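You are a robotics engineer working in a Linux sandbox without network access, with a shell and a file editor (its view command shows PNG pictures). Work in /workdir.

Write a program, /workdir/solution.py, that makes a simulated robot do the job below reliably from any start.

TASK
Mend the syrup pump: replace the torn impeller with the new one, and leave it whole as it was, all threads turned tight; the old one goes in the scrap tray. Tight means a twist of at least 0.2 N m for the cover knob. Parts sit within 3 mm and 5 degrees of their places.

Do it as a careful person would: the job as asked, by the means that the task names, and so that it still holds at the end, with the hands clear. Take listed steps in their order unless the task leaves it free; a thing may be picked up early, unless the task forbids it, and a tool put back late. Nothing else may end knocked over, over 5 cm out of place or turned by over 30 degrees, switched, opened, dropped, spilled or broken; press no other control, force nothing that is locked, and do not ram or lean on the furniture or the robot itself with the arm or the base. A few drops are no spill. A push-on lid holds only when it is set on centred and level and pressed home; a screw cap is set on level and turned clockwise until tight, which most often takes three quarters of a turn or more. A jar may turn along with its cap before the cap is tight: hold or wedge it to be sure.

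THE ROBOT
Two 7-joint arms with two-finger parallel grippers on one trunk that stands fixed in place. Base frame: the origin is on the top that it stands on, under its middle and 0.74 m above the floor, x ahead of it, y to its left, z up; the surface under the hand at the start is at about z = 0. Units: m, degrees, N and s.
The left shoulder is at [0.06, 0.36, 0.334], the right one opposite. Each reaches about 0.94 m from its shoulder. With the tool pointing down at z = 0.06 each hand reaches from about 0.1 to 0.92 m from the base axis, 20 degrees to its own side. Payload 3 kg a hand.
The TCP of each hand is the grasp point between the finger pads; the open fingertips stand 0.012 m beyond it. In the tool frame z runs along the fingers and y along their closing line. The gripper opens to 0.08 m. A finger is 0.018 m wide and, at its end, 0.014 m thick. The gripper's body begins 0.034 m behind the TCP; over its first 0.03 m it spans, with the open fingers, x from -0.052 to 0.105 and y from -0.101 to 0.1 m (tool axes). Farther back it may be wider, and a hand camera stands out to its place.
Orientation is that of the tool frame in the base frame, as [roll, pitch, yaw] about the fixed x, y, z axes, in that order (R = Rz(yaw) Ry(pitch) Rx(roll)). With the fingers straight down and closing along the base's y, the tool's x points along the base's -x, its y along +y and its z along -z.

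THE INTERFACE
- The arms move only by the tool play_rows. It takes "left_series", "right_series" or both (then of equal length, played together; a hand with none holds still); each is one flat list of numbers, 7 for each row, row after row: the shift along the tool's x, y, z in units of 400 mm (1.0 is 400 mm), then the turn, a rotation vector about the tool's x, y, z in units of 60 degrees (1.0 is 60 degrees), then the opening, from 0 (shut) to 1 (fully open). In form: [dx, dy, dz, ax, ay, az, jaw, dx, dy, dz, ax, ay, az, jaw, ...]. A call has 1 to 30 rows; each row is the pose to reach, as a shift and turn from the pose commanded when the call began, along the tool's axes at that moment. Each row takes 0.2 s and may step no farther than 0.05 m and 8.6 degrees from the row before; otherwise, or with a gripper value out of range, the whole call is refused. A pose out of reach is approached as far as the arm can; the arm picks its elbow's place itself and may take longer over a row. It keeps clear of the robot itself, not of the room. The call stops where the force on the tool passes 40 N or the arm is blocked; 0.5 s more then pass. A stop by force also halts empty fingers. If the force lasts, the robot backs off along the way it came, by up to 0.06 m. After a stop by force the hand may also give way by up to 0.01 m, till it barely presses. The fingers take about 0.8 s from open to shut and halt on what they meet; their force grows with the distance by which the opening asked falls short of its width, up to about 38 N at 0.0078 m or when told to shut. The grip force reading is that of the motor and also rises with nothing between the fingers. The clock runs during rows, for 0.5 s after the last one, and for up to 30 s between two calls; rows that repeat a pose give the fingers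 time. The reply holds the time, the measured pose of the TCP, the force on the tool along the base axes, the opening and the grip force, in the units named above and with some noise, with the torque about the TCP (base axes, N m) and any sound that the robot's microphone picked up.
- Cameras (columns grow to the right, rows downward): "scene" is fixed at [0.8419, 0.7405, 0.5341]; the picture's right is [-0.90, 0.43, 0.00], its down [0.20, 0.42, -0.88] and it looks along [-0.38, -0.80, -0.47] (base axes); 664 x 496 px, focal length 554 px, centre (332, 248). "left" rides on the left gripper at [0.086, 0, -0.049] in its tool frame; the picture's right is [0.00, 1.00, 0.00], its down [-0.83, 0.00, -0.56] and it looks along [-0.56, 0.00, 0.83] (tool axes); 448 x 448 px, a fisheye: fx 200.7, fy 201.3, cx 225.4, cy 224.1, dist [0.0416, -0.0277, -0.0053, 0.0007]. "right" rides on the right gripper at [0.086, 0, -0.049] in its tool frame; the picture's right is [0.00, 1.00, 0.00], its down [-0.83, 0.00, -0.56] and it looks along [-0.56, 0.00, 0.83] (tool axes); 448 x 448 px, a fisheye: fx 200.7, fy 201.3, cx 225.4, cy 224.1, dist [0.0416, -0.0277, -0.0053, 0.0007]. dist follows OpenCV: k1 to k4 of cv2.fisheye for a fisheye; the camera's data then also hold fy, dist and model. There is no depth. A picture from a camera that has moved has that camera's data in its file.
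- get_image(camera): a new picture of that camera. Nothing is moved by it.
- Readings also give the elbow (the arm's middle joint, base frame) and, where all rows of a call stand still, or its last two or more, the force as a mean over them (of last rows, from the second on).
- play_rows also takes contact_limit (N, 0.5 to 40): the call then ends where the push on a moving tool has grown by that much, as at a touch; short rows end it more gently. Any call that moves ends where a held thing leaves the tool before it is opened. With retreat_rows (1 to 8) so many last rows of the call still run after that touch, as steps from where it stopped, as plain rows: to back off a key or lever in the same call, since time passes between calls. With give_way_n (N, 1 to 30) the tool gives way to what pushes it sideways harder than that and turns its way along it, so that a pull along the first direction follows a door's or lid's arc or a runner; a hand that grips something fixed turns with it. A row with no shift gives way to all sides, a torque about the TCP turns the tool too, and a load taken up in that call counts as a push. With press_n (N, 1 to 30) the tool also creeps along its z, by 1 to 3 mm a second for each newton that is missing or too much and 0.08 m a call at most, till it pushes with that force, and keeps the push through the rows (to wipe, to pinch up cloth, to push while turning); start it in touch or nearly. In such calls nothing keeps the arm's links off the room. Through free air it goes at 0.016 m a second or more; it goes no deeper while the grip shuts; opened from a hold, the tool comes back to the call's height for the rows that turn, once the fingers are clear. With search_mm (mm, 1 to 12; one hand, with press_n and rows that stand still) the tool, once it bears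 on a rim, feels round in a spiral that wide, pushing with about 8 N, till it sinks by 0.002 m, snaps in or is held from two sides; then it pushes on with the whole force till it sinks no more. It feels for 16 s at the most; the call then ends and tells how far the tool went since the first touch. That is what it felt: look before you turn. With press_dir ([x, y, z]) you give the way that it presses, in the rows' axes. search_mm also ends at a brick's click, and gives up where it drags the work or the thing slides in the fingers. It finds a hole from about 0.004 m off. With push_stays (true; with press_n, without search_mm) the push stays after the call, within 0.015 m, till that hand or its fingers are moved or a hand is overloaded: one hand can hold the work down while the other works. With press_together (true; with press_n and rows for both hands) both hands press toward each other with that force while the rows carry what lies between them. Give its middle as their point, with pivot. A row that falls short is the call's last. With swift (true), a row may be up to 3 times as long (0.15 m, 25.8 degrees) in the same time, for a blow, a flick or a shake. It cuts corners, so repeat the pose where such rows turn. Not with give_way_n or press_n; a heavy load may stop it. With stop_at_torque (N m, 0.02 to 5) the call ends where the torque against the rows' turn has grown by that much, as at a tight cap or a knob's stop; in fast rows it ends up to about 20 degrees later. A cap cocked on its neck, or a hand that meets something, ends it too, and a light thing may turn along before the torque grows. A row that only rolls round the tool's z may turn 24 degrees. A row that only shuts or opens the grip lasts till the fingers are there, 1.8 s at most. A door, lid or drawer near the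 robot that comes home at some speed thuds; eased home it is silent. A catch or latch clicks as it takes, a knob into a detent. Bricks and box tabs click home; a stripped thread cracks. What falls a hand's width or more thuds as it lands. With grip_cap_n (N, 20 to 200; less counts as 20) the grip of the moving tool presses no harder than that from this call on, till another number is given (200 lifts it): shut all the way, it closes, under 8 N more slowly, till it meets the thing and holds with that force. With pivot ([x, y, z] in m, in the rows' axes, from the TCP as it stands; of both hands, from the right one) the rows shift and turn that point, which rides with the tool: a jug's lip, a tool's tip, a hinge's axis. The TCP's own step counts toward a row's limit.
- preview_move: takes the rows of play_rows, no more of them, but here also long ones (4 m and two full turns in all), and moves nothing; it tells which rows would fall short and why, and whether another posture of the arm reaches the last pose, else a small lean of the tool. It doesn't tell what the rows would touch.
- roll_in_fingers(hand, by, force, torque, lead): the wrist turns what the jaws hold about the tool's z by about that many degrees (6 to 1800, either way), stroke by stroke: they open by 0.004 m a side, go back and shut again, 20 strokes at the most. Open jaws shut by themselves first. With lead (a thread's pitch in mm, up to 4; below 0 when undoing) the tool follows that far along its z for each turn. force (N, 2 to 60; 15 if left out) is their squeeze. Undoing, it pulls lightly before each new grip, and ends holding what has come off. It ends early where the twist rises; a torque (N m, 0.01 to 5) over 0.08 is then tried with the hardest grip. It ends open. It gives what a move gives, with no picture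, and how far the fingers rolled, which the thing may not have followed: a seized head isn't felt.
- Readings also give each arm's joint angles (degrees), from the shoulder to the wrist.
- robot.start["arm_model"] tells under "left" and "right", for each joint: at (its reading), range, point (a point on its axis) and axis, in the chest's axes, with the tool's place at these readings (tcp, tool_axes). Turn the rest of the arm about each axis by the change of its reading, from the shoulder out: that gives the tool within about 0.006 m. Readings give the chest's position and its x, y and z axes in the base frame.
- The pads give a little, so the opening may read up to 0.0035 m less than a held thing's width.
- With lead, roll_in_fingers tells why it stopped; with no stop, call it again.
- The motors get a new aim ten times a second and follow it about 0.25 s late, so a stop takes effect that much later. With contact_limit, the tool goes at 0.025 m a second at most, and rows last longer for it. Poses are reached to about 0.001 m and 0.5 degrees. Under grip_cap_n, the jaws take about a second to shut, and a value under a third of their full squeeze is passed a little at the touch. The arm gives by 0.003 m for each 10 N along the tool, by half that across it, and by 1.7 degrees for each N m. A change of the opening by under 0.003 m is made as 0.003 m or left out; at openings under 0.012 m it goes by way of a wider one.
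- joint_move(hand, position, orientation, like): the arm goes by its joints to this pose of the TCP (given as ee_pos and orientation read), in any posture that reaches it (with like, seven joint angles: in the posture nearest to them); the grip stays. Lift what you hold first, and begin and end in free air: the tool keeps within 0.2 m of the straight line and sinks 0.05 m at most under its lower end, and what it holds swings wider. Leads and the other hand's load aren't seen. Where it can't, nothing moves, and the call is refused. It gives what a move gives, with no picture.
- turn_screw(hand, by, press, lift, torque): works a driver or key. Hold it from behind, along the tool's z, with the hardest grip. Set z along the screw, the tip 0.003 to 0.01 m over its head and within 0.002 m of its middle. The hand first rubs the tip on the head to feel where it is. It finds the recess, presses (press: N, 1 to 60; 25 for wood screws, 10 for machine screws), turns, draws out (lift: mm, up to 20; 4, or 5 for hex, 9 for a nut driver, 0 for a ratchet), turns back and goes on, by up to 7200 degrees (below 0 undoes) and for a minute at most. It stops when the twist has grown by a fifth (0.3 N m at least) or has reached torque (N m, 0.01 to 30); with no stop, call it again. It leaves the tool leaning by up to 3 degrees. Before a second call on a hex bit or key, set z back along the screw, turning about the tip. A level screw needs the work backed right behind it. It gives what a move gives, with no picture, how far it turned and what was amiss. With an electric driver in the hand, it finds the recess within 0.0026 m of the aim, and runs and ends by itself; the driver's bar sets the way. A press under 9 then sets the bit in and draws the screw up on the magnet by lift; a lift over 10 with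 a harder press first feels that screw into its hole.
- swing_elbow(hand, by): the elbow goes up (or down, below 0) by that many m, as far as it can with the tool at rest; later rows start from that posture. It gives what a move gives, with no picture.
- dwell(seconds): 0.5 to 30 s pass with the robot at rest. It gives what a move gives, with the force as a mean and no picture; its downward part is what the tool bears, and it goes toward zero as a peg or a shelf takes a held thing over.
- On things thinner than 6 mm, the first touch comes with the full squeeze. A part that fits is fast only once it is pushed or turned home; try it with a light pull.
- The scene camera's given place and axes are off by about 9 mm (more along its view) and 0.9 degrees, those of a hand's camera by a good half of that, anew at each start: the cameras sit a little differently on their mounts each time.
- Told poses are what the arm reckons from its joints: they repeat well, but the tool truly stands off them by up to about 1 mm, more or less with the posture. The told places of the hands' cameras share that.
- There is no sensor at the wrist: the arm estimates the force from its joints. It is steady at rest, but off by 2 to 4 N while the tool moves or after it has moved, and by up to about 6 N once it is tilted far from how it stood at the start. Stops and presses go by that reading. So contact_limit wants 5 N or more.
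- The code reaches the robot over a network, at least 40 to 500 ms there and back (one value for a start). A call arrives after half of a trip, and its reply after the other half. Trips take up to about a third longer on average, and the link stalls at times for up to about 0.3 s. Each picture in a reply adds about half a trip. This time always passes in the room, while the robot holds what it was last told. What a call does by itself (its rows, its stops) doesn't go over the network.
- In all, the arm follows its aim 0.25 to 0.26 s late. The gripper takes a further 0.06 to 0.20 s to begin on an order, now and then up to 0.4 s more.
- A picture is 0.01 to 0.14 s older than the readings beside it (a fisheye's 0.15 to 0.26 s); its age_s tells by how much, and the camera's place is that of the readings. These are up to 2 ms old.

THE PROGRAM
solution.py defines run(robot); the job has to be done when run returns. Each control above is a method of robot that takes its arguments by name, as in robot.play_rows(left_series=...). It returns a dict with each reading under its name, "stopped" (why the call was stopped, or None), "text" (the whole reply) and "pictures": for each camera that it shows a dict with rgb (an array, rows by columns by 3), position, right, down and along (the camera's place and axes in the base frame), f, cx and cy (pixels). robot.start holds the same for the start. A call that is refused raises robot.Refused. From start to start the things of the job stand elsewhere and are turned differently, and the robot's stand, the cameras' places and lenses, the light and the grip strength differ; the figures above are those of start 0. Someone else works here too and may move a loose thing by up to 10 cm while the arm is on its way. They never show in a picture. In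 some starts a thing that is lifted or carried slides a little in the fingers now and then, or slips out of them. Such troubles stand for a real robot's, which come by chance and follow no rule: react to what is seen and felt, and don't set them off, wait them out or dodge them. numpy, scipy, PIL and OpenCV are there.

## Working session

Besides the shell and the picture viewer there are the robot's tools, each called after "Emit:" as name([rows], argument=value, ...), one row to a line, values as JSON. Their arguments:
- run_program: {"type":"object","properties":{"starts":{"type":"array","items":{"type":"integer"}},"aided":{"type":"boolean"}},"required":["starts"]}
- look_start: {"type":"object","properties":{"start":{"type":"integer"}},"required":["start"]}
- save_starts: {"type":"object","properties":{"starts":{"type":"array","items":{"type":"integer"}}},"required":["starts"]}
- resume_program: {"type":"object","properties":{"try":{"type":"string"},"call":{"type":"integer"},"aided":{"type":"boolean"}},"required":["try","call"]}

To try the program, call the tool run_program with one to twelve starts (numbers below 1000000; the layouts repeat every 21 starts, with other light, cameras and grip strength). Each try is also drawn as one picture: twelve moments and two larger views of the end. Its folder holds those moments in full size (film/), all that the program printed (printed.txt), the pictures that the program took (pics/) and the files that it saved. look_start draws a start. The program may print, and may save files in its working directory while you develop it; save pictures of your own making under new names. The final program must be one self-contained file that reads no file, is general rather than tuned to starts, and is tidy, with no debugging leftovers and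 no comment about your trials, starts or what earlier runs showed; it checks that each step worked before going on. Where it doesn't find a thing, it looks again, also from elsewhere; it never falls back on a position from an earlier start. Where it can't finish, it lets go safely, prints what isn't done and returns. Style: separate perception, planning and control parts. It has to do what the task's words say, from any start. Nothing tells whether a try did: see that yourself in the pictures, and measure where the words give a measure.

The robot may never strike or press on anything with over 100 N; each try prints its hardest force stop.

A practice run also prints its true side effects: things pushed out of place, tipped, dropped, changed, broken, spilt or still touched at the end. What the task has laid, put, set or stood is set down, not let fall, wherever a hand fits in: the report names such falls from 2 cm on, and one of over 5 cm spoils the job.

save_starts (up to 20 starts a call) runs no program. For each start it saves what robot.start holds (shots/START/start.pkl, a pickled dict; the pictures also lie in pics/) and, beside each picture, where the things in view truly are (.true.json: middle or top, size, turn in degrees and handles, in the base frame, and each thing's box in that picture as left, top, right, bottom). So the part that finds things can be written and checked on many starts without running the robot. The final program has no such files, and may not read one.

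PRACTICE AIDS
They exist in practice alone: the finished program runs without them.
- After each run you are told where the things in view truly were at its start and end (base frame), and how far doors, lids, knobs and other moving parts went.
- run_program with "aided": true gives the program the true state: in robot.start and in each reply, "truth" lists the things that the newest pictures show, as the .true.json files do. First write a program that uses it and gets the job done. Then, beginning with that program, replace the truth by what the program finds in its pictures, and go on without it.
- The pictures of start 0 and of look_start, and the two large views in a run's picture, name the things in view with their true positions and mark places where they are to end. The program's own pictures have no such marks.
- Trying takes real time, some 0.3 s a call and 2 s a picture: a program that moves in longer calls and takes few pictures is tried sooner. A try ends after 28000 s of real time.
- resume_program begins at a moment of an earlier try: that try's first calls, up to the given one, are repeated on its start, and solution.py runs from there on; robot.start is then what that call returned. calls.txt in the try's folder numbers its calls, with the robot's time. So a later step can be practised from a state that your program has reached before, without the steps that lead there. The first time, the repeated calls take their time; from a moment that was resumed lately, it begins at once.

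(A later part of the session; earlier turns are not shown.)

```bash
cd /workdir && ls && wc -l src/*.py && cat build.sh && cat src/head.py src/a_geom.py src/b_parts.py src/c_view.py
```

```text
D.pkl
X.pkl
base.py
build.sh
clean.py
dev.py
dev2.py
devdrop.py
devreach.py
devtail.py
dv.py
e1.py
e2.py
layouts.txt
lg.sh
m0r.pkl
mont.py
pics
runs
sf2.py
sf3.py
shapefit.py
shots
solution.py
src
src_v1
start0
t1.py
t2.py
t3.py
t4.py
v
  189 src/a_geom.py
  198 src/b_parts.py
   74 src/c_view.py
  129 src/d_fit.py
  250 src/e_see.py
  197 src/f_plan.py
  140 src/g_arm.py
  386 src/h_job.py
   12 src/head.py
 1575 total
#!/bin/bash
cd /workdir
python3 - "$@" <<'P'
import sys,glob
parts=[open('src/head.py').read().rstrip()]+[open(f).read().strip() for f in sorted(glob.glob('src/?_*.py'))]
s='\n\n\n'.join(parts)+'\n'
open('clean.py','w').write(s)
for a in sys.argv[1:]: s+=open(a).read()
open('solution.py','w').write(s)
P
python3 -c "import ast;ast.parse(open('solution.py').read())"
"""Mends the syrup pump: takes it apart, scraps the torn impeller, fits the new one and closes it again."""

import contextlib
import functools
import math

import cv2
import numpy as np
from scipy.spatial import ConvexHull
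from scipy.spatial.transform import Rotation


# ---------------------------------------------------------------------------
# Geometry
# ---------------------------------------------------------------------------

UP = np.array([0.0, 0.0, 1.0])


def frame(position=(0, 0, 0), rotation=None):
    """A 4 x 4 pose from a position and a rotation matrix."""
    pose = np.eye(4)
    pose[:3, 3] = position
    if rotation is not None:
        pose[:3, :3] = rotation
    return pose


def turn(axis, degrees):
    return Rotation.from_euler(axis, degrees, degrees=True).as_matrix()


def upright(x, y, z, yaw=0.0):
    return frame((x, y, z), turn("z", yaw))


def nudge(step):
    """A pose from a shift (m) and a rotation vector (degrees)."""
    return frame(step[:3], cv2.Rodrigues(np.radians(np.asarray(step[3:6], float)))[0])


def inverse(pose):
    return frame(-pose[:3, :3].T @ pose[:3, 3], pose[:3, :3].T)


def apply(pose, points):
    return np.asarray(points, float) @ pose[:3, :3].T + pose[:3, 3]


def shifted(pose, shift):
    """The pose moved along the base's axes."""
    return frame(shift) @ pose


def raised(pose, height):
    return shifted(pose, (0, 0, height))


def turned(pose, degrees):
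    """The pose turned about the vertical through its origin."""
    return frame(pose[:3, 3], turn("z", degrees) @ pose[:3, :3])


def unit(vectors):
    return vectors / np.maximum(np.linalg.norm(vectors, axis=-1, keepdims=True), 1e-12)


def wrap(angle, period=360.0):
    return (angle + period / 2) % period - period / 2


def heading(pose):
    return math.degrees(math.atan2(pose[1, 0], pose[0, 0]))


def lean(pose):
    """The angle between a pose's z axis and the vertical."""
    return math.degrees(math.acos(np.clip(pose[2, 2], -1, 1)))


def gap(a, b):
    """The level distance between two poses."""
    return float(np.linalg.norm(a[:2, 3] - b[:2, 3]))


def ring(radius, centre=(0, 0), sides=24, phase=0.0):
    angles = np.radians(phase) + np.arange(sides) * 2 * np.pi / sides
    return np.c_[np.cos(angles), np.sin(angles)] * radius + centre


def oblong(length, width, corner=0.0):
    """The outline of a rectangle with rounded corners."""
    corners = [(i * (length / 2 - corner), j * (width / 2 - corner)) for i in (-1, 1) for j in (-1, 1)]
    return np.vstack([ring(corner, c, 16) for c in corners]) if corner else np.array(corners)


def loft(*layers):
    """The points of (outline, height) layers."""
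    return np.vstack([np.c_[outline, np.full(len(outline), z)] for outline, z in layers])


def prism(outline, low, high):
    return loft((outline, low), (outline, high))


def block(xs, ys, zs):
    return np.array([(x, y, z) for x in xs for y in ys for z in zs], float)


class Solid:
    """The convex hull of some points. A mark has edges but hides nothing; a bulk only hides."""

    def __init__(self, points, colour, role="body"):
        self.hull = ConvexHull(points)
        self.corners = self.hull.points[self.hull.vertices]
        self.planes = np.unique(self.hull.equations.round(7), axis=0)
        self.colour, self.role = colour, role
        self.centre = self.corners.mean(0)
        self.radius = np.linalg.norm(self.corners - self.centre, axis=1).max()

    def edges(self, spacing):
        """Rows of point, direction, both faces' normals and the length that the point stands for."""
        hull, rows = self.hull, []
        for i, neighbours in enumerate(hull.neighbors):
            for j in neighbours[neighbours > i]:
                first, second = hull.equations[i, :3], hull.equations[j, :3]
                if first @ second < 0.9999:
                    a, b = hull.points[np.intersect1d(hull.simplices[i], hull.simplices[j])]
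                    length = np.linalg.norm(b - a)
                    count = max(1, round(length / spacing))
                    rows += [np.r_[a + (b - a) * (k + 0.5) / count, (b - a) / length, first, second, length / count]
                             for k in range(count)]
        return np.array(rows)

    def skin(self, spacing):
        """Points all over the surface."""
        points = []
        for a, b, c in self.hull.points[self.hull.simplices]:
            count = math.ceil(np.linalg.norm([b - a, c - a, c - b], axis=1).max() / spacing)
            u, v = np.triu_indices(count + 1)
            points.append(a + np.outer(u, b - a) / count + np.outer(count - v, c - a) / count)
        return np.vstack(points)

    def entry(self, origin, rays):
        """How far each unit ray runs before it enters."""
        result = np.full(len(rays), np.inf)
        offset = self.centre - origin
        near = offset @ offset - (rays @ offset) ** 2 < self.radius ** 2
        if near.any():
            slope = rays[near] @ self.planes[:, :3].T
            slope[slope == 0] = 1e-12
            run = -(self.planes[:, :3] @ origin + self.planes[:, 3]) / slope
            enter = np.where(slope < 0, run, -np.inf).max(1)
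            leave = np.where(slope > 0, run, np.inf).min(1)
            result[near] = np.where((enter < leave) & (enter > 0), enter, np.inf)
        return result

    def distance(self, points):
        """A lower bound of each point's distance; negative inside."""
        return (points @ self.planes[:, :3].T + self.planes[:, 3]).max(1)


class Shape:
    """A rigid thing made of convex solids, with sample points along its edges."""

    def __init__(self, solids, spacing=0.002):
        self.solids = solids
        self.bodies = [s for s in solids if s.role != "mark"]
        rows = []
        for solid in solids:
            if solid.role != "bulk":
                edges = solid.edges(spacing)
                rows.append(edges[edges[:, 2] > solid.centre[2]] if solid.role == "mark"
                            else edges[self.exposed(solid, edges)])
        rows = np.vstack(rows) if rows else np.zeros((0, 13))
        self.points, self.tangents, self.first, self.second = (rows[:, k:k + 3] for k in (0, 3, 6, 9))
        self.lengths = rows[:, 12]
        self.sharp = (self.first * self.second).sum(1) < 0.6
        self.corners = np.vstack([s.corners for s in self.bodies])

    def skin(self):
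        points = np.vstack([s.skin(0.004) for s in self.bodies])
        return points[np.unique((points / 0.005).round(), axis=0, return_index=True)[1]]

    def exposed(self, solid, edges):
        """Which edges of a solid are neither buried in the others nor flush with them."""
        others = [s for s in self.bodies if s is not solid]
        points, first, second = edges[:, :3], edges[:, 6:9], edges[:, 9:12]
        one, two, both = (np.any([s.distance(points + 2e-4 * way) < 0 for s in others] or [points[:, 0] > 9], axis=0)
                          for way in (first - second, second - first, first + second))
        return ~(one & two) & ((one == two) | both)

    def outline(self, eye):
        """Indices of the edge points that face an eye."""
        sight = eye - self.points
        first, second = (self.first * sight).sum(1) > 0, (self.second * sight).sum(1) > 0
        return np.flatnonzero((first != second) | (self.sharp & first))

    def distance(self, points):
        return np.min([s.distance(points) for s in self.bodies], axis=0)
# ---------------------------------------------------------------------------
# The parts. Each frame lies under the part's middle; jaws close along its y.
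# ---------------------------------------------------------------------------

GREY, TEAL, DARK, BLUE, RED = range(1, 6)

WORK_X, WORK_Y = (0.26, 0.74), (-0.48, 0.48)
BOARD_TOP = 0.008
RAIL_TOP = 0.007
RAIL_PLACES = ((-0.2, 0.0), (-0.2, -0.1))
STUD_X = 0.046
BASE_TOP = 0.048
RIM_TOP = 0.084
STUD_TOP = 0.108
PITCH = 0.001
TRAY_FLOOR = 0.004
FLANGE = np.vstack([ring(0.029, sides=48), ring(0.012, (STUD_X, 0)), ring(0.012, (-STUD_X, 0))])


def spun(outline, degrees):
    return outline @ turn("z", degrees)[:2, :2].T


def hole(radius, x, height, sides=24):
    return Solid(prism(ring(radius, (x, 0), sides), height - 0.0005, height), GREY, "mark")


def pump_shape():
    def pipe(radius, start, end):
        return prism(ring(radius, (0, 0.0712), 16), start, end)[:, [0, 2, 1]]

    layers = []
    for angle in np.radians([0, 30, 60, 90]):
        inset, rise = 0.008 * (1 - np.cos(angle)), 0.008 * np.sin(angle)
        outline = oblong(0.15 - 2 * inset, 0.0997 - 2 * inset, 0.0082 - inset)
        layers += [(outline, 0.0392 + rise), (outline, 0.0094 - rise)]
    outer, inner = ring(0.029, sides=18), ring(0.0233, sides=18)
    solids = [Solid(loft(*layers), TEAL),
              Solid(prism(ring(0.026), 0.046, 0.058), TEAL, "bulk"),
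              Solid(prism(outer, 0.058, 0.064), GREY, "bulk"),
              hole(0.029, 0, RIM_TOP, 36), hole(0.023, 0, RIM_TOP, 36)]
    solids += [Solid(prism(np.array([outer[k - 1], outer[k], inner[k - 1], inner[k]]), 0.064, RIM_TOP), GREY, "bulk")
               for k in range(18)]
    for side in (-1, 1):
        solids += [Solid(block((side * 0.026, side * 0.0545), (-0.008, 0.008), (0.072, RIM_TOP)), GREY),
                   Solid(pipe(0.007, side * 0.026, side * 0.0524), GREY, "bulk"),
                   Solid(pipe(0.0108, side * 0.0524, side * 0.055), GREY),
                   Solid(prism(ring(0.003, (side * STUD_X, 0), 12), RIM_TOP, STUD_TOP - 0.001), GREY)]
    return Shape(solids)


def knob_shape():
    lobes = np.vstack([ring(0.0056, (0.0093, 0), 12), ring(0.0056, (-0.0093, 0), 12), [(0, 0.0125), (0, -0.0125)]])
    heads = [loft((o, 0.0216), (o, 0.030), (o * 0.905, 0.032)) for o in (spun(lobes, a) for a in (0, 60, 120))]
    return Shape([Solid(prism(ring(0.0082, sides=16), 0, 0.003), GREY),
                  Solid(loft((ring(0.0082, sides=16), 0.003), (ring(0.0087, sides=16), 0.0216)), DARK)]
                 + [Solid(head, DARK) for head in heads], 0.0015)


def impeller_shape(colour):
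    blades = [Solid(prism(spun(oblong(0.0412, 0.003), a), 0, 0.019), colour) for a in (30, 90, 150)]
    return Shape([Solid(prism(ring(0.0089), 0, 0.036), colour), hole(0.0042, 0, 0.036, 6)] + blades, 0.0015)


def rails_shape():
    return Shape([Solid(prism(oblong(0.004, 0.06) + (x + side * 0.025, y), 0, RAIL_TOP), GREY)
                  for x, y in RAIL_PLACES for side in (-1, 1)], 0.003)


class Kind:
    """What a sort of thing looks like and how it is held.

    period is the turn that leaves it unchanged, least_score the match from which it counts as seen,
    and falls are the (axis, degrees) by which it may lie tipped over.
    """

    def __init__(self, shape, colour, period, least_score=0.6, grip=(0.0, 0.0, 0.0), falls=(), soft=False):
        self.shape, self.colour, self.period, self.least_score = shape, colour, period, least_score
        self.grip_height, self.width, self.opening = grip
        self.falls, self.soft, self.flat = falls, soft, period == 180
        self.radius = np.linalg.norm(shape.corners[:, :2], axis=1).max()
        self.middle = UP * shape.corners[:, 2].max() / 2

    def lying(self, rotation):
        """Its pose when it is turned so and lies at the origin."""
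        lowest = min((self.shape.corners @ rotation[2]).min(), 0)
        return frame(np.r_[-(rotation @ self.middle)[:2], -lowest], rotation)


STUD_HOLES = [hole(0.004, STUD_X, 0.008), hole(0.004, -STUD_X, 0.008)]
BOSS = loft((ring(0.016), 0.008), (ring(0.016), 0.024), (ring(0.014), 0.026))

BOARD = Kind(Shape([Solid(prism(oblong(0.72, 0.3294, 0.012), -0.008, 0), GREY)], 0.006), GREY, 180)
RAILS = Kind(rails_shape(), None, 360)
PUMP = Kind(pump_shape(), TEAL, 180, 0.5)
TRAY = Kind(Shape([Solid(loft((oblong(0.095, 0.085, 0.008), 0), (oblong(0.1, 0.09, 0.011), 0.024)), RED)], 0.003),
            RED, 180, 0.4)
KNOB = Kind(knob_shape(), DARK, 60, 0.52, (0.0325, 0.028, 0.042), (("x", 82), ("x", 180)))
COVER = Kind(Shape([Solid(prism(FLANGE, 0, 0.008), GREY), Solid(BOSS, GREY)] + STUD_HOLES),
             None, 180, 0.6, (0.023, 0.032, 0.05), (("y", 22),))
PLATE = Kind(Shape([Solid(prism(FLANGE, 0, 0.008), GREY), hole(0.0105, 0, 0.008)] + STUD_HOLES),
             None, 180, 0.6, (0.011, 0.058, 0.074), (("y", 22),))
OLD_IMPELLER = Kind(impeller_shape(DARK), DARK, 60, 0.42, (0.0335, 0.016, 0.03), (("y", 35), ("y", 90)), True)
NEW_IMPELLER = Kind(impeller_shape(BLUE), BLUE, 60, 0.58, (0.0335, 0.016, 0.034), (("y", 35), ("y", 90)), True)

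PAD = Shape([Solid(np.vstack([block((-0.009, 0.009), (0.0002, 0.009), (-0.0056,)),
                              block((-0.009, 0.009), (-0.0002, 0.0095), (0.0094,))]), DARK)], 0.0015)
FINGER = Shape([Solid(block((-0.009, 0.0088), (0.0096, 0.015), (0.009, -0.007)), GREY, "bulk"),
                Solid(np.vstack([block((-0.009, 0.009), (0.008, 0.016), (-0.007,)),
                                 block((-0.011, 0.011), (0.017, 0.028), (-0.024,))]), GREY, "bulk"),
                Solid(block((-0.011, 0.011), (0.012, 0.028), (-0.024, -0.04)), GREY, "bulk")])


def finger_frames(opening):
    """Where both fingers' faces lie in the tool's frame."""
    return [frame((0, opening / 2, 0)), frame((0, -opening / 2, 0), turn("z", 180))]


class Thing:
    """One thing of the job and where it was last known to be.

    seat is its place in the pump's frame, soft_turn the turn of the jaws at which it was felt to squash.
    """

    def __init__(self, name, kind, seat=None, fitted=False):
        self.name, self.kind, self.seat, self.fitted = name, kind, seat, fitted
        self.pose, self.lost, self.soft_turn = None, False, None

    @property
    def body(self):
        return self.kind.shape, self.pose

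    @property
    def toppled(self):
        return self.pose is not None and lean(self.pose) > 12

    @property
    def opening(self):
        """How far the jaws open around it."""
        return max(self.kind.opening, 0.056 * self.toppled)


class Scene:
    """All things of the job."""

    def __init__(self):
        self.board, self.rails = Thing("board", BOARD), Thing("rails", RAILS)
        self.pump, self.tray = Thing("pump", PUMP), Thing("scrap tray", TRAY)
        self.old = Thing("torn impeller", OLD_IMPELLER, upright(0, 0, 0.064, 30), True)
        self.new = Thing("new impeller", NEW_IMPELLER, upright(0, 0, 0.064, 30))
        self.plate = Thing("wear plate", PLATE, upright(0, 0, RIM_TOP), True)
        self.cover = Thing("cover", COVER, upright(0, 0, RIM_TOP + 0.008), True)
        self.knobs = [Thing(f"{name} knob", KNOB, upright(side * STUD_X, 0, RIM_TOP + 0.016, 30), True)
                      for name, side in (("right", -1), ("left", 1))]
        self.things = [self.board, self.rails, self.pump, self.tray, self.old, self.new,
                       self.plate, self.cover] + self.knobs

    def assembly(self):
        """The pump and all that is fitted to it."""
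        return [self.pump] + [t for t in self.things if t.fitted]

    def on_pump(self, thing):
        """A fitted thing's pose in the pump's frame."""
        return thing.seat if thing.pose is None else inverse(self.pump.pose) @ thing.pose

    def set_pump(self, pose):
        for thing in self.assembly()[1:]:
            thing.pose = pose @ self.on_pump(thing)
        self.pump.pose = pose

    def seat(self, thing):
        return self.pump.pose @ thing.seat

    def note(self, thing, pose):
        """Keeps a thing's sighted pose, made exact where it stands level on its seat, the rails or the board."""
        if thing.pose is not None:
            change = heading(inverse(pose) @ thing.pose)
            pose = pose @ upright(0, 0, 0, change - wrap(change, thing.kind.period))
        if thing is self.pump:
            self.set_pump(pose)
            return
        level, (x, y, z) = lean(pose) < 5, pose[:3, 3]
        thing.lost = False
        thing.fitted = (level and thing.seat is not None and gap(pose, self.seat(thing)) < 0.004
                        and z > self.seat(thing)[2, 3] - 0.004)
        if thing.fitted:
            x, y, lowest = self.seat(thing)[:3, 3]
            z = max(z, lowest)
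        for floor in self.board.pose[2, 3] + np.array([0, RAIL_TOP * thing.kind.flat]):
            z = floor if abs(z - floor) < 0.0035 else z
        thing.pose = upright(x, y, z, heading(pose)) if level else pose

    def others(self, *things):
        return [t for t in self.things if t.pose is not None and not t.lost and t not in things]

    def group(self, thing):
        """A thing and all that moves with it."""
        return self.assembly() if thing is self.pump else [thing]
# ---------------------------------------------------------------------------
# Perception: pictures
# ---------------------------------------------------------------------------

def ramp(values, low, high):
    return np.clip((values - low) / (high - low), 0, 1).astype(np.float32)


class View:
    """One picture of a hand's fisheye camera, with the tool's pose and the camera's place on the tool."""

    def __init__(self, picture, tool, opening, mount):
        self.image = cv2.GaussianBlur(picture["rgb"].astype(np.float32), (0, 0), 0.6)
        self.tool, self.opening, self.mount = tool, opening, mount
        self.focal = np.array([picture["f"], picture.get("fy", picture["f"])])
        self.centre = np.array([picture["cx"], picture["cy"]]) - 0.5
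        self.lens = np.r_[np.asarray(picture["dist"])[::-1], 1.0]
        self.maps = {}

    @property
    def camera(self):
        return self.tool @ self.mount

    def pixels(self, points):
        """The pixels of points given in the camera's frame."""
        radius = np.maximum(np.hypot(points[..., 0], points[..., 1]), 1e-9)
        angle = np.minimum(np.arctan2(radius, points[..., 2]), 1.35)
        scale = angle * np.polyval(self.lens, angle ** 2) / radius
        return points[..., :2] * scale[..., None] * self.focal + self.centre

    def rays(self, pixels):
        """Unit rays through pixels, in the camera's frame."""
        flat = (np.asarray(pixels, float) - self.centre) / self.focal
        radius = np.maximum(np.linalg.norm(flat, axis=-1), 1e-9)
        angles = np.linspace(0, 1.35, 200)
        angle = np.interp(radius, angles * np.polyval(self.lens, angles ** 2), angles)
        return np.concatenate([flat * (np.sin(angle) / radius)[..., None], np.cos(angle)[..., None]], axis=-1)

    def project(self, points):
        return self.pixels(apply(inverse(self.camera), points))

    def inside(self, pixels, margin=8):
        return np.linalg.norm(pixels - self.centre, axis=-1) < min(self.image.shape[:2]) / 2 - margin

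    def clear(self, pixels):
        """Which pixels the gripper's own body leaves free."""
        rays = self.rays(pixels) @ self.mount[:3, :3].T
        return rays[..., 2] > -0.27 * rays[..., 0]

    def likeness(self, colour):
        """How much each pixel looks like one of the parts' colours, from 0 to 1."""
        if not self.maps:
            pixels = self.image[::3, ::3].reshape(-1, 3)
            plain = pixels[(pixels.min(1) > 0.75 * pixels.max(1)) & (pixels.max(1) > 40)]
            white = np.median(plain[plain.sum(1) > 0.9 * np.median(plain.sum(1))], axis=0)
            red, green, blue = np.log((self.image + 6) / (white + 6)).transpose(2, 0, 1)
            light, cool, bluish = (red + green + blue) / 3, green - red, blue - green
            self.maps = {
                GREY: ramp(light, -0.75, -0.25) * ramp(np.hypot(cool, bluish), 0.2, 0.06),
                TEAL: ramp(cool, 0.05, 0.15) * ramp(bluish, -0.08, 0.0) * ramp(bluish, 0.35, 0.2),
                DARK: ramp(light, -0.3, -0.9) * ramp(cool, 0.16, 0.07) * ramp(cool, -0.5, -0.33),
                BLUE: ramp(bluish, 0.1, 0.4),
                RED: ramp(cool, -0.1, -0.55) * ramp(bluish, -0.5, -0.3)}
        return self.maps[colour]

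    def fingers(self, shape, mount=None):
        """Both fingers as bodies in the camera's frame."""
        to_camera = inverse(self.mount if mount is None else mount)
        return [(shape, to_camera @ f) for f in finger_frames(self.opening)]

    def bodies(self, bodies):
        """Bodies given in the base frame, in the camera's frame."""
        to_camera = inverse(self.camera)
        return [(shape, to_camera @ pose) for shape, pose in bodies]
```

```bash
cd /workdir && cat src/d_fit.py src/e_see.py
```

```text
# ---------------------------------------------------------------------------
# Perception: fitting shapes to edges
# ---------------------------------------------------------------------------

def cast(bodies, rays):
    """The distance and colour of what each ray from the camera meets first."""
    depth, colour = np.full(len(rays), np.inf), np.zeros(len(rays), int)
    for shape, pose in bodies:
        eye, local = inverse(pose)[:3, 3], rays @ pose[:3, :3]
        for solid in shape.bodies:
            run = solid.entry(eye, local)
            nearer = run < depth
            depth[nearer], colour[nearer] = run[nearer], solid.colour
    return depth, colour


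def sample(image, pixels):
    pixels = pixels.astype(np.float32)
    return cv2.remap(image, pixels[..., 0], pixels[..., 1], cv2.INTER_LINEAR, borderMode=cv2.BORDER_REPLICATE)


class Contour:
    """The edge points of one body that a view should show, and where the picture has them."""

    def __init__(self, view, bodies, index, whole=False):
        shape, pose = bodies[index]
        chosen = shape.outline(inverse(pose)[:3, 3])
        points = apply(pose, shape.points[chosen])
        pixels = view.pixels(points)
        along = view.pixels(points + shape.tangents[chosen] @ pose[:3, :3].T * 1e-4) - pixels
        span = np.linalg.norm(along, axis=1) * 1e4 * shape.lengths[chosen]
        reach = np.linalg.norm(points, axis=1)
        keep = cast([bodies[index]], unit(points))[0] > reach - 0.0012
        possible = span[keep].sum()
        if not whole:
            keep &= view.inside(pixels) & view.clear(pixels)
        keep[keep] = cast(bodies[:index] + bodies[index + 1:], unit(points[keep]))[0] > reach[keep] - 0.0012
        self.share = span[keep].sum() / max(possible, 1.0)
        self.view, self.bodies, self.index = view, bodies, index
        self.points, self.pixels = shape.points[chosen][keep], pixels[keep]
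        self.normals = unit(along[keep])[:, ::-1] * (1, -1)
        self.weights = np.minimum(span[keep] / 3, 1.0)
        self.offsets, self.found = np.zeros(len(self.points)), np.zeros(len(self.points), bool)

    def profiles(self, image, steps):
        line = self.pixels[:, None] + self.normals[:, None] * steps[None, :, None]
        side = self.normals[:, None, ::-1] * (1, -1)
        return sum(sample(image, line + side * k) for k in (-1, 0, 1)) / 3

    def select(self, keep):
        for name in ("points", "pixels", "normals", "weights", "offsets", "found"):
            setattr(self, name, getattr(self, name)[keep])

    def thinned(self, count):
        """Indices of about so many points, evenly spread."""
        total = np.cumsum(self.weights)
        return np.unique(np.searchsorted(total, np.linspace(0, total[-1], count))) if len(total) else []

    def face(self, colour):
        """Keeps the points on the border of a colour, with their normals turned into it."""
        behind, ahead = (cast(self.bodies, self.view.rays(self.pixels + self.normals * k))[1] for k in (-0.8, 0.8))
        sign = (ahead == colour).astype(float) - (behind == colour)
        self.normals = self.normals * sign[:, None]
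        self.select(sign != 0)

    def search(self, reach, colour=None):
        """Looks across each edge for a step: of any kind, or into the given colour."""
        if colour:
            self.face(colour)
        if not len(self.points):
            return self
        steps = np.arange(-reach - 1, reach + 1.01, 0.5)
        if colour:
            values = self.profiles(self.view.likeness(colour), steps)
            strength, least = values[:, 2:] - values[:, :-2], 0.08
        else:
            values = self.profiles(self.view.image, steps)
            strength, least = np.linalg.norm(values[:, 2:] - values[:, :-2], axis=2), 4.0
        before, here, after = strength[:, :-2], strength[:, 1:-1], strength[:, 2:]
        peaks = (here >= before) & (here > after) & (here > least)
        score = np.where(peaks, np.sqrt(np.abs(here)) * np.exp(-(steps[2:-2] / reach) ** 2), 0)
        rows, best = np.arange(len(score)), score.argmax(1)
        before, here, after = before[rows, best], here[rows, best], after[rows, best]
        self.found = score[rows, best] > 0
        fraction = 0.25 * (before - after) / np.minimum(before - 2 * here + after, -1e-6)
        self.offsets = np.where(self.found, steps[2:-2][best] + fraction, 0)
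        return self

    def misses(self, pose):
        """How far each point lies from its edge in the picture, in pixels, with the body at that pose."""
        return ((self.view.pixels(apply(pose, self.points)) - self.pixels) * self.normals).sum(1) - self.offsets


def agreement(contours, within=0.9):
    """The share of the expected edges that the pictures show in place."""
    total = sum(c.weights.sum() for c in contours)
    return sum(c.weights[c.found & (np.abs(c.offsets) < within)].sum() for c in contours) / max(total, 8.0)


def align(arrange, spread, stages, guess=None):
    """Fits parameters so that the edges of shapes fall on those of the pictures.

    arrange(parameters) gives, for each view, (view, fitted bodies, hiding bodies) with poses in the
    camera's frame. spread is each parameter's prior deviation, stages are (reach in pixels, colours).
    """
    spread = np.asarray(spread, float)
    state = np.zeros(len(spread)) if guess is None else np.asarray(guess) / spread

    def look(reach, colours):
        return [(v, Contour(view, fitted + hiding, i).search(reach, colour))
                for v, (view, fitted, hiding) in enumerate(arrange(state * spread))
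                for i in range(len(fitted)) for colour in colours]

    def misses(contours, at):
        views = arrange(at * spread)
        return np.concatenate([c.misses(views[v][1][c.index][1]) for v, c in contours])

    for reach, colours in stages:
        contours = look(reach, colours)
        weights = np.concatenate([c.weights * c.found for _, c in contours])
        base = misses(contours, state)
        slope = np.stack([misses(contours, state + 0.01 * e) - base for e in np.eye(len(state))], 1) / 0.01
        step = np.zeros(len(state))
        for scale in np.geomspace(reach * 0.7, max(0.35, reach * 0.15), 5):
            trust = weights / (1 + ((base + slope @ step) / scale) ** 2) ** 2 / (2.5 * scale) ** 2
            step = np.linalg.solve(slope.T @ (slope * trust[:, None]) + np.eye(len(state)),
                                   -slope.T @ (trust * base) - state)
        state = state + step
    return state * spread, [c for _, c in look(2, (None,))]
# ---------------------------------------------------------------------------
# Perception: finding things
# ---------------------------------------------------------------------------

FINE = [(3, (None,)), (2, (None,)), (2, (None,))]


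def coarse(colours, *reaches):
    return [(reach, colours) for reach in reaches]


def calibrate(views, scene, stages, with_fingers=True):
    """Fits the camera's place on the hand together with the pump's and the board's poses."""
    mount, pump, board = views[0].mount, scene.pump.pose, scene.board.pose
    riders = [(t.kind.shape, scene.on_pump(t)) for t in scene.assembly() if t is not scene.old]
    others = [t.body for t in scene.others(scene.board, *scene.assembly())]

    def unpack(x):
        return (mount @ nudge(x), pump @ upright(x[6], x[7], x[8], x[9]), board @ upright(x[10], x[11], x[8], x[12]))

    def arrange(x):
        new_mount, new_pump, new_board = unpack(x)
        world = [(shape, new_pump @ seat) for shape, seat in riders] + [(BOARD.shape, new_board)]
        result = []
        for k, view in enumerate(views):
            to_camera = inverse(shifted(view.tool, x[13 + 3 * k:16 + 3 * k]) @ new_mount)
            pads, fingers = view.fingers(PAD, new_mount), view.fingers(FINGER, new_mount)
            result.append((view, [(shape, to_camera @ pose) for shape, pose in world] + pads * with_fingers,
                           [(shape, to_camera @ pose) for shape, pose in others] + fingers
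                           + pads * (not with_fingers)))
        return result

    spread = [0.006, 0.006, 0.009] + [0.6] * 3 + [0.01, 0.01, 0.0005, 3, 0.01, 0.01, 3] + [0.0003] * 3 * len(views)
    x, contours = align(arrange, spread, stages)
    mount, pump, scene.board.pose = unpack(x)
    scene.set_pump(pump)
    for view in views:
        view.mount = mount
    return agreement(contours)


class Sighting:
    """A pose that fits the pictures, and how well."""

    def __init__(self, pose, edges, colour, seen):
        self.pose, self.edges, self.colour, self.seen = pose, edges, colour, seen
        self.score = edges * colour * min(1.0, seen / 0.5)


def colour_samples(view, bodies, colour):
    """How much the visible face of the first body has its colour, point by point."""
    shape, pose = bodies[0]
    corners = view.pixels(apply(pose, shape.corners))
    pixels = np.stack(np.meshgrid(*np.linspace(corners.min(0), corners.max(0), 28).T), axis=-1).reshape(-1, 2)
    pixels = pixels[view.inside(pixels) & view.clear(pixels)]
    rays = view.rays(pixels)
    own, colours = cast(bodies[:1], rays)
    pixels = pixels[(colours == colour) & (own <= cast(bodies, rays)[0])]
    return sample(view.likeness(colour), pixels[None])[0] if len(pixels) else np.zeros(1)


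def fit(views, kind, pose, others, spread, stages, pivot=None, riders=()):
    """Refines a pose. spread holds the prior deviations along and about the pivot's axes."""
    pivot = frame(apply(pose, kind.middle)) if pivot is None else pivot
    group = [(kind.shape, pose)] + list(riders)
    hiding = [view.bodies(others) + view.fingers(PAD) + view.fingers(FINGER) for view in views]

    def change(x):
        return pivot @ nudge(x) @ inverse(pivot)

    def arrange(x):
        moved = [(shape, change(x) @ at) for shape, at in group]
        return [(view, view.bodies(moved), hidden) for view, hidden in zip(views, hiding)]

    x, contours = align(arrange, spread, stages)
    colour = 1.0
    if kind.colour:
        colour = np.concatenate([colour_samples(v, own + hidden, kind.colour) for v, own, hidden in arrange(x)]).mean()
    seen = np.mean([max(c.share for c in contours if c.view is view) for view in views])
    return Sighting(change(x) @ pose, agreement(contours), min(1.0, colour / 0.65), seen)


def stages_for(kind, *reaches):
    """First after the kind's colour, if it has one, then after any edge."""
    return coarse((kind.colour,), *reaches) + FINE


def outline_scores(view, kind, poses, others, offsets, step):
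    """How well the outline of each pose, moved by each offset, suits a picture."""
    scores = np.zeros((len(poses), len(offsets)))
    pixel = view.project(poses[0][:3, 3])
    if not (view.inside(pixel, -40) and view.clear(pixel - (0, 40))):
        return scores
    to_camera = inverse(view.camera)
    shifts = offsets @ to_camera[:3, :3].T
    blur = 0.4 * step * view.focal[0] / np.linalg.norm(apply(to_camera, poses[0][:3, 3]))
    image = cv2.GaussianBlur(view.likeness(kind.colour) if kind.colour else view.image, (0, 0), max(blur, 0.7))
    for k, pose in enumerate(poses):
        contour = Contour(view, view.bodies([(kind.shape, pose)] + list(others)), 0, whole=True)
        if kind.colour:
            contour.face(kind.colour)
        contour.select(contour.thinned(70))
        if len(contour.points) < 10:
            continue
        pixels = view.pixels(apply(to_camera @ pose, contour.points) + shifts[:, None])
        across = contour.normals * max(blur, 1.0) * 1.3
        steps = sample(image, pixels + across) - sample(image, pixels - across)
        if not kind.colour:
            along = across[:, ::-1] * (1, -1)
            noise = np.abs(sample(image, pixels + along) - sample(image, pixels - along)).mean(2)
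            steps = np.tanh(np.abs(steps).mean(2) / 12) - np.tanh(noise / 12)
        scores[k] = (steps * (view.inside(pixels) & view.clear(pixels))).mean(1)
    return scores


def scan(views, kind, poses, radius, step, others=(), count=4):
    """Slides poses over a level square. Gives (score, pose) for the best places."""
    line = np.arange(-radius, radius + step / 2, step)
    offsets = np.stack(np.meshgrid(line, line, [0.0]), axis=-1).reshape(-1, 3)
    scores = np.mean([outline_scores(view, kind, poses, others, offsets, step) for view in views], axis=0)
    best = []
    for _ in range(count):
        k, i = np.unravel_index(scores.argmax(), scores.shape)
        if scores[k, i] < 0.08:
            break
        best.append((scores[k, i], shifted(poses[k], offsets[i])))
        scores[:, np.linalg.norm(offsets - offsets[i], axis=1) < max(3 * step, kind.radius / 2)] = 0
    return best


def scan_step(kind):
    return 0.008 if kind in (PUMP, TRAY) else 0.004


def scenery(scene, thing):
    return [t.body for t in scene.others(scene.board, *scene.group(thing))]


def refine(views, scene, thing, pose, spread, *reaches):
    riders = [(t.kind.shape, pose @ scene.on_pump(t)) for t in scene.group(thing)[1:] if t.kind.flat]
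    return fit(views, thing.kind, pose, scenery(scene, thing), spread, stages_for(thing.kind, *reaches), None, riders)


def best_sighting(sightings, least):
    best = max(sightings, key=lambda s: s.score, default=None)
    return best if best and best.score > least else None


def find_near(view, scene, thing):
    """Looks for a loose thing where it was last seen."""
    step = scan_step(thing.kind) / 2
    poses = [turned(thing.pose, yaw) for yaw in range(-20, 21, 5)]
    found = scan([view], thing.kind, poses, 4 * step, step, scenery(scene, thing), 1)
    poses = [thing.pose] + [pose for _, pose in found]
    return best_sighting([refine([view], scene, thing, pose, (0.003, 0.003, 0, 0, 0, 6), 5, 3) for pose in poses],
                         thing.kind.least_score)


def seat_sightings(views, scene, thing):
    """Heights and turns at which a thing may sit on its stud or shaft."""
    seat, flat = scene.seat(thing), thing.kind.flat
    spread = (0.0003, 0.0003, 0.003, 0.3, 0.3, 1 if flat else 10)
    rises = {0, 0.003, 0.006, round(thing.pose[2, 3] - seat[2, 3], 3) if thing.fitted else 0.012}
    poses = [raised(turned(seat, yaw), rise) for rise in rises for yaw in ((0,) if flat else (0, 15, 30, 45))]
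    sightings = [refine(views, scene, thing, pose, spread, 5, 3) for pose in poses]
    return [s for s in sightings if s.pose[2, 3] > seat[2, 3] - 0.003]


def find_on_seat(view, scene, thing):
    return best_sighting(seat_sightings([view], scene, thing), thing.kind.least_score)


def promising(views, scene, thing, centres, rotation, period, count):
    """The poses that suit the pictures best, with a thing lying in one way in squares around some centres."""
    kind, step = thing.kind, scan_step(thing.kind)
    yaws = np.arange(0, period, min(15, math.degrees(1.7 * step / kind.radius)))
    found = [entry for centre in centres
             for entry in scan(views, kind, [upright(*centre, yaw) @ kind.lying(rotation) for yaw in yaws],
                               15 * step, step)]
    twins = [t for t in scene.others(thing) if (t.kind.colour, t.kind.period) == (kind.colour, kind.period)]
    poses = [pose for _, pose in sorted(found, key=lambda entry: -entry[0])]
    return [pose for pose in poses if all(apart(apply(pose, kind.middle), t) for t in twins)][:count]


def apart(point, thing):
    """Whether a point lies off a thing: beside it or over it."""
    x, y, z = apply(inverse(thing.pose), point)
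    return math.hypot(x, y) > 0.02 or z > 2 * thing.kind.middle[2] + 0.002


def squares(kind, xs, ys, height):
    """Centres of the squares that a scan needs to cover an area."""
    size = 30 * scan_step(kind)
    return [(x, y, height) for x in np.arange(xs[0] + size / 2, xs[1] + size / 4, size)
            for y in np.arange(ys[0] + size / 2, ys[1] + size / 4, size)]


def find_standing(view, scene, thing):
    """Looks in a whole picture for a thing that stands on the board."""
    centres = squares(thing.kind, WORK_X, WORK_Y, BOARD_TOP)
    poses = promising([view], scene, thing, centres, np.eye(3), thing.kind.period, 8)
    return best_sighting([refine([view], scene, thing, pose, (0.006, 0.006, 0, 0, 0, 6), 6, 3) for pose in poses],
                         thing.kind.least_score)


def find_lost(views, scene, thing, x, y):
    """Looks in pictures from several sides for a thing near a place: on the board or the pump, upright or not."""
    kind, pump = thing.kind, scene.pump.pose
    centres = squares(kind, (x - 0.12, x + 0.12), (y - 0.12, y + 0.12), BOARD_TOP + 0.002 * bool(kind.falls))
    spread = (0.004, 0.004, 0.005, 7, 7, 7) if kind.falls else (0.006, 0.006, 0, 0, 0, 6)
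    sightings = []
    if kind.falls and math.hypot(x - pump[0, 3], y - pump[1, 3]) < 0.18:
        sightings = seat_sightings(views, scene, thing)
        centres += [apply(pump, (side * 0.03, 0, height)) for side in (-1, 1)
                    for height in (BASE_TOP, RIM_TOP - 0.012, RIM_TOP, RIM_TOP + 0.012, STUD_TOP)]
    for axis, degrees in (("x", 0),) + kind.falls:
        period = 360 if degrees % 180 else kind.period
        poses = promising(views, scene, thing, centres, turn(axis, degrees), period, 5)
        sightings += [refine(views, scene, thing, pose, spread, 6, 4, 3) for pose in poses]
        if best_sighting(sightings, 0.72):
            break
    return best_sighting(sightings, 0.85 * kind.least_score)


def find_board(view, scene):
    """The board under the pump."""
    found = scan([view], BOARD, [turned(scene.pump.pose, yaw) for yaw in range(-30, 31, 5)], 0.12, 0.012, count=1)
    return found[0][1] if found else None


def find_rails(view, scene):
    """Which way round the board lies, told by its rails."""
    poses = [turned(scene.board.pose, yaw) for yaw in (0, 180)]
    hiding, spread = scenery(scene, scene.rails), (0.001, 0.001, 0, 0, 0, 0.1)
    return max(poses, key=lambda pose: fit([view], RAILS, pose, hiding, spread, FINE).edges)


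def find_in_hand(view, scene, thing, grasp):
    """A held thing's pose, which may have shifted between the fingers."""
    kind, others = thing.kind, scenery(scene, thing)

    def attempt(change, spread):
        return fit([view], kind, view.tool @ nudge(change) @ grasp, others, spread, stages_for(kind, 5, 4), view.tool)

    unmoved = attempt(np.zeros(6), (0.001, 0.0003, 0.0007, 0.4, 1.5, 4))
    slides = ((0, 0, 0), (-0.003, 0, 0), (0.003, 0, 0), (0, -10, 0), (0, 10, 0), (0, 0, -15), (0, 0, 15))
    sightings = [attempt((x, 0, z, 0, tilt, twist), (0.001, 0.0003, 0.002, 0.7, 3, 6))
                 for x, tilt, twist in slides for z in (0, 0.003, 0.006)]
    unmoved.score += 0.04
    return best_sighting([unmoved] + sightings, 0.55)
```

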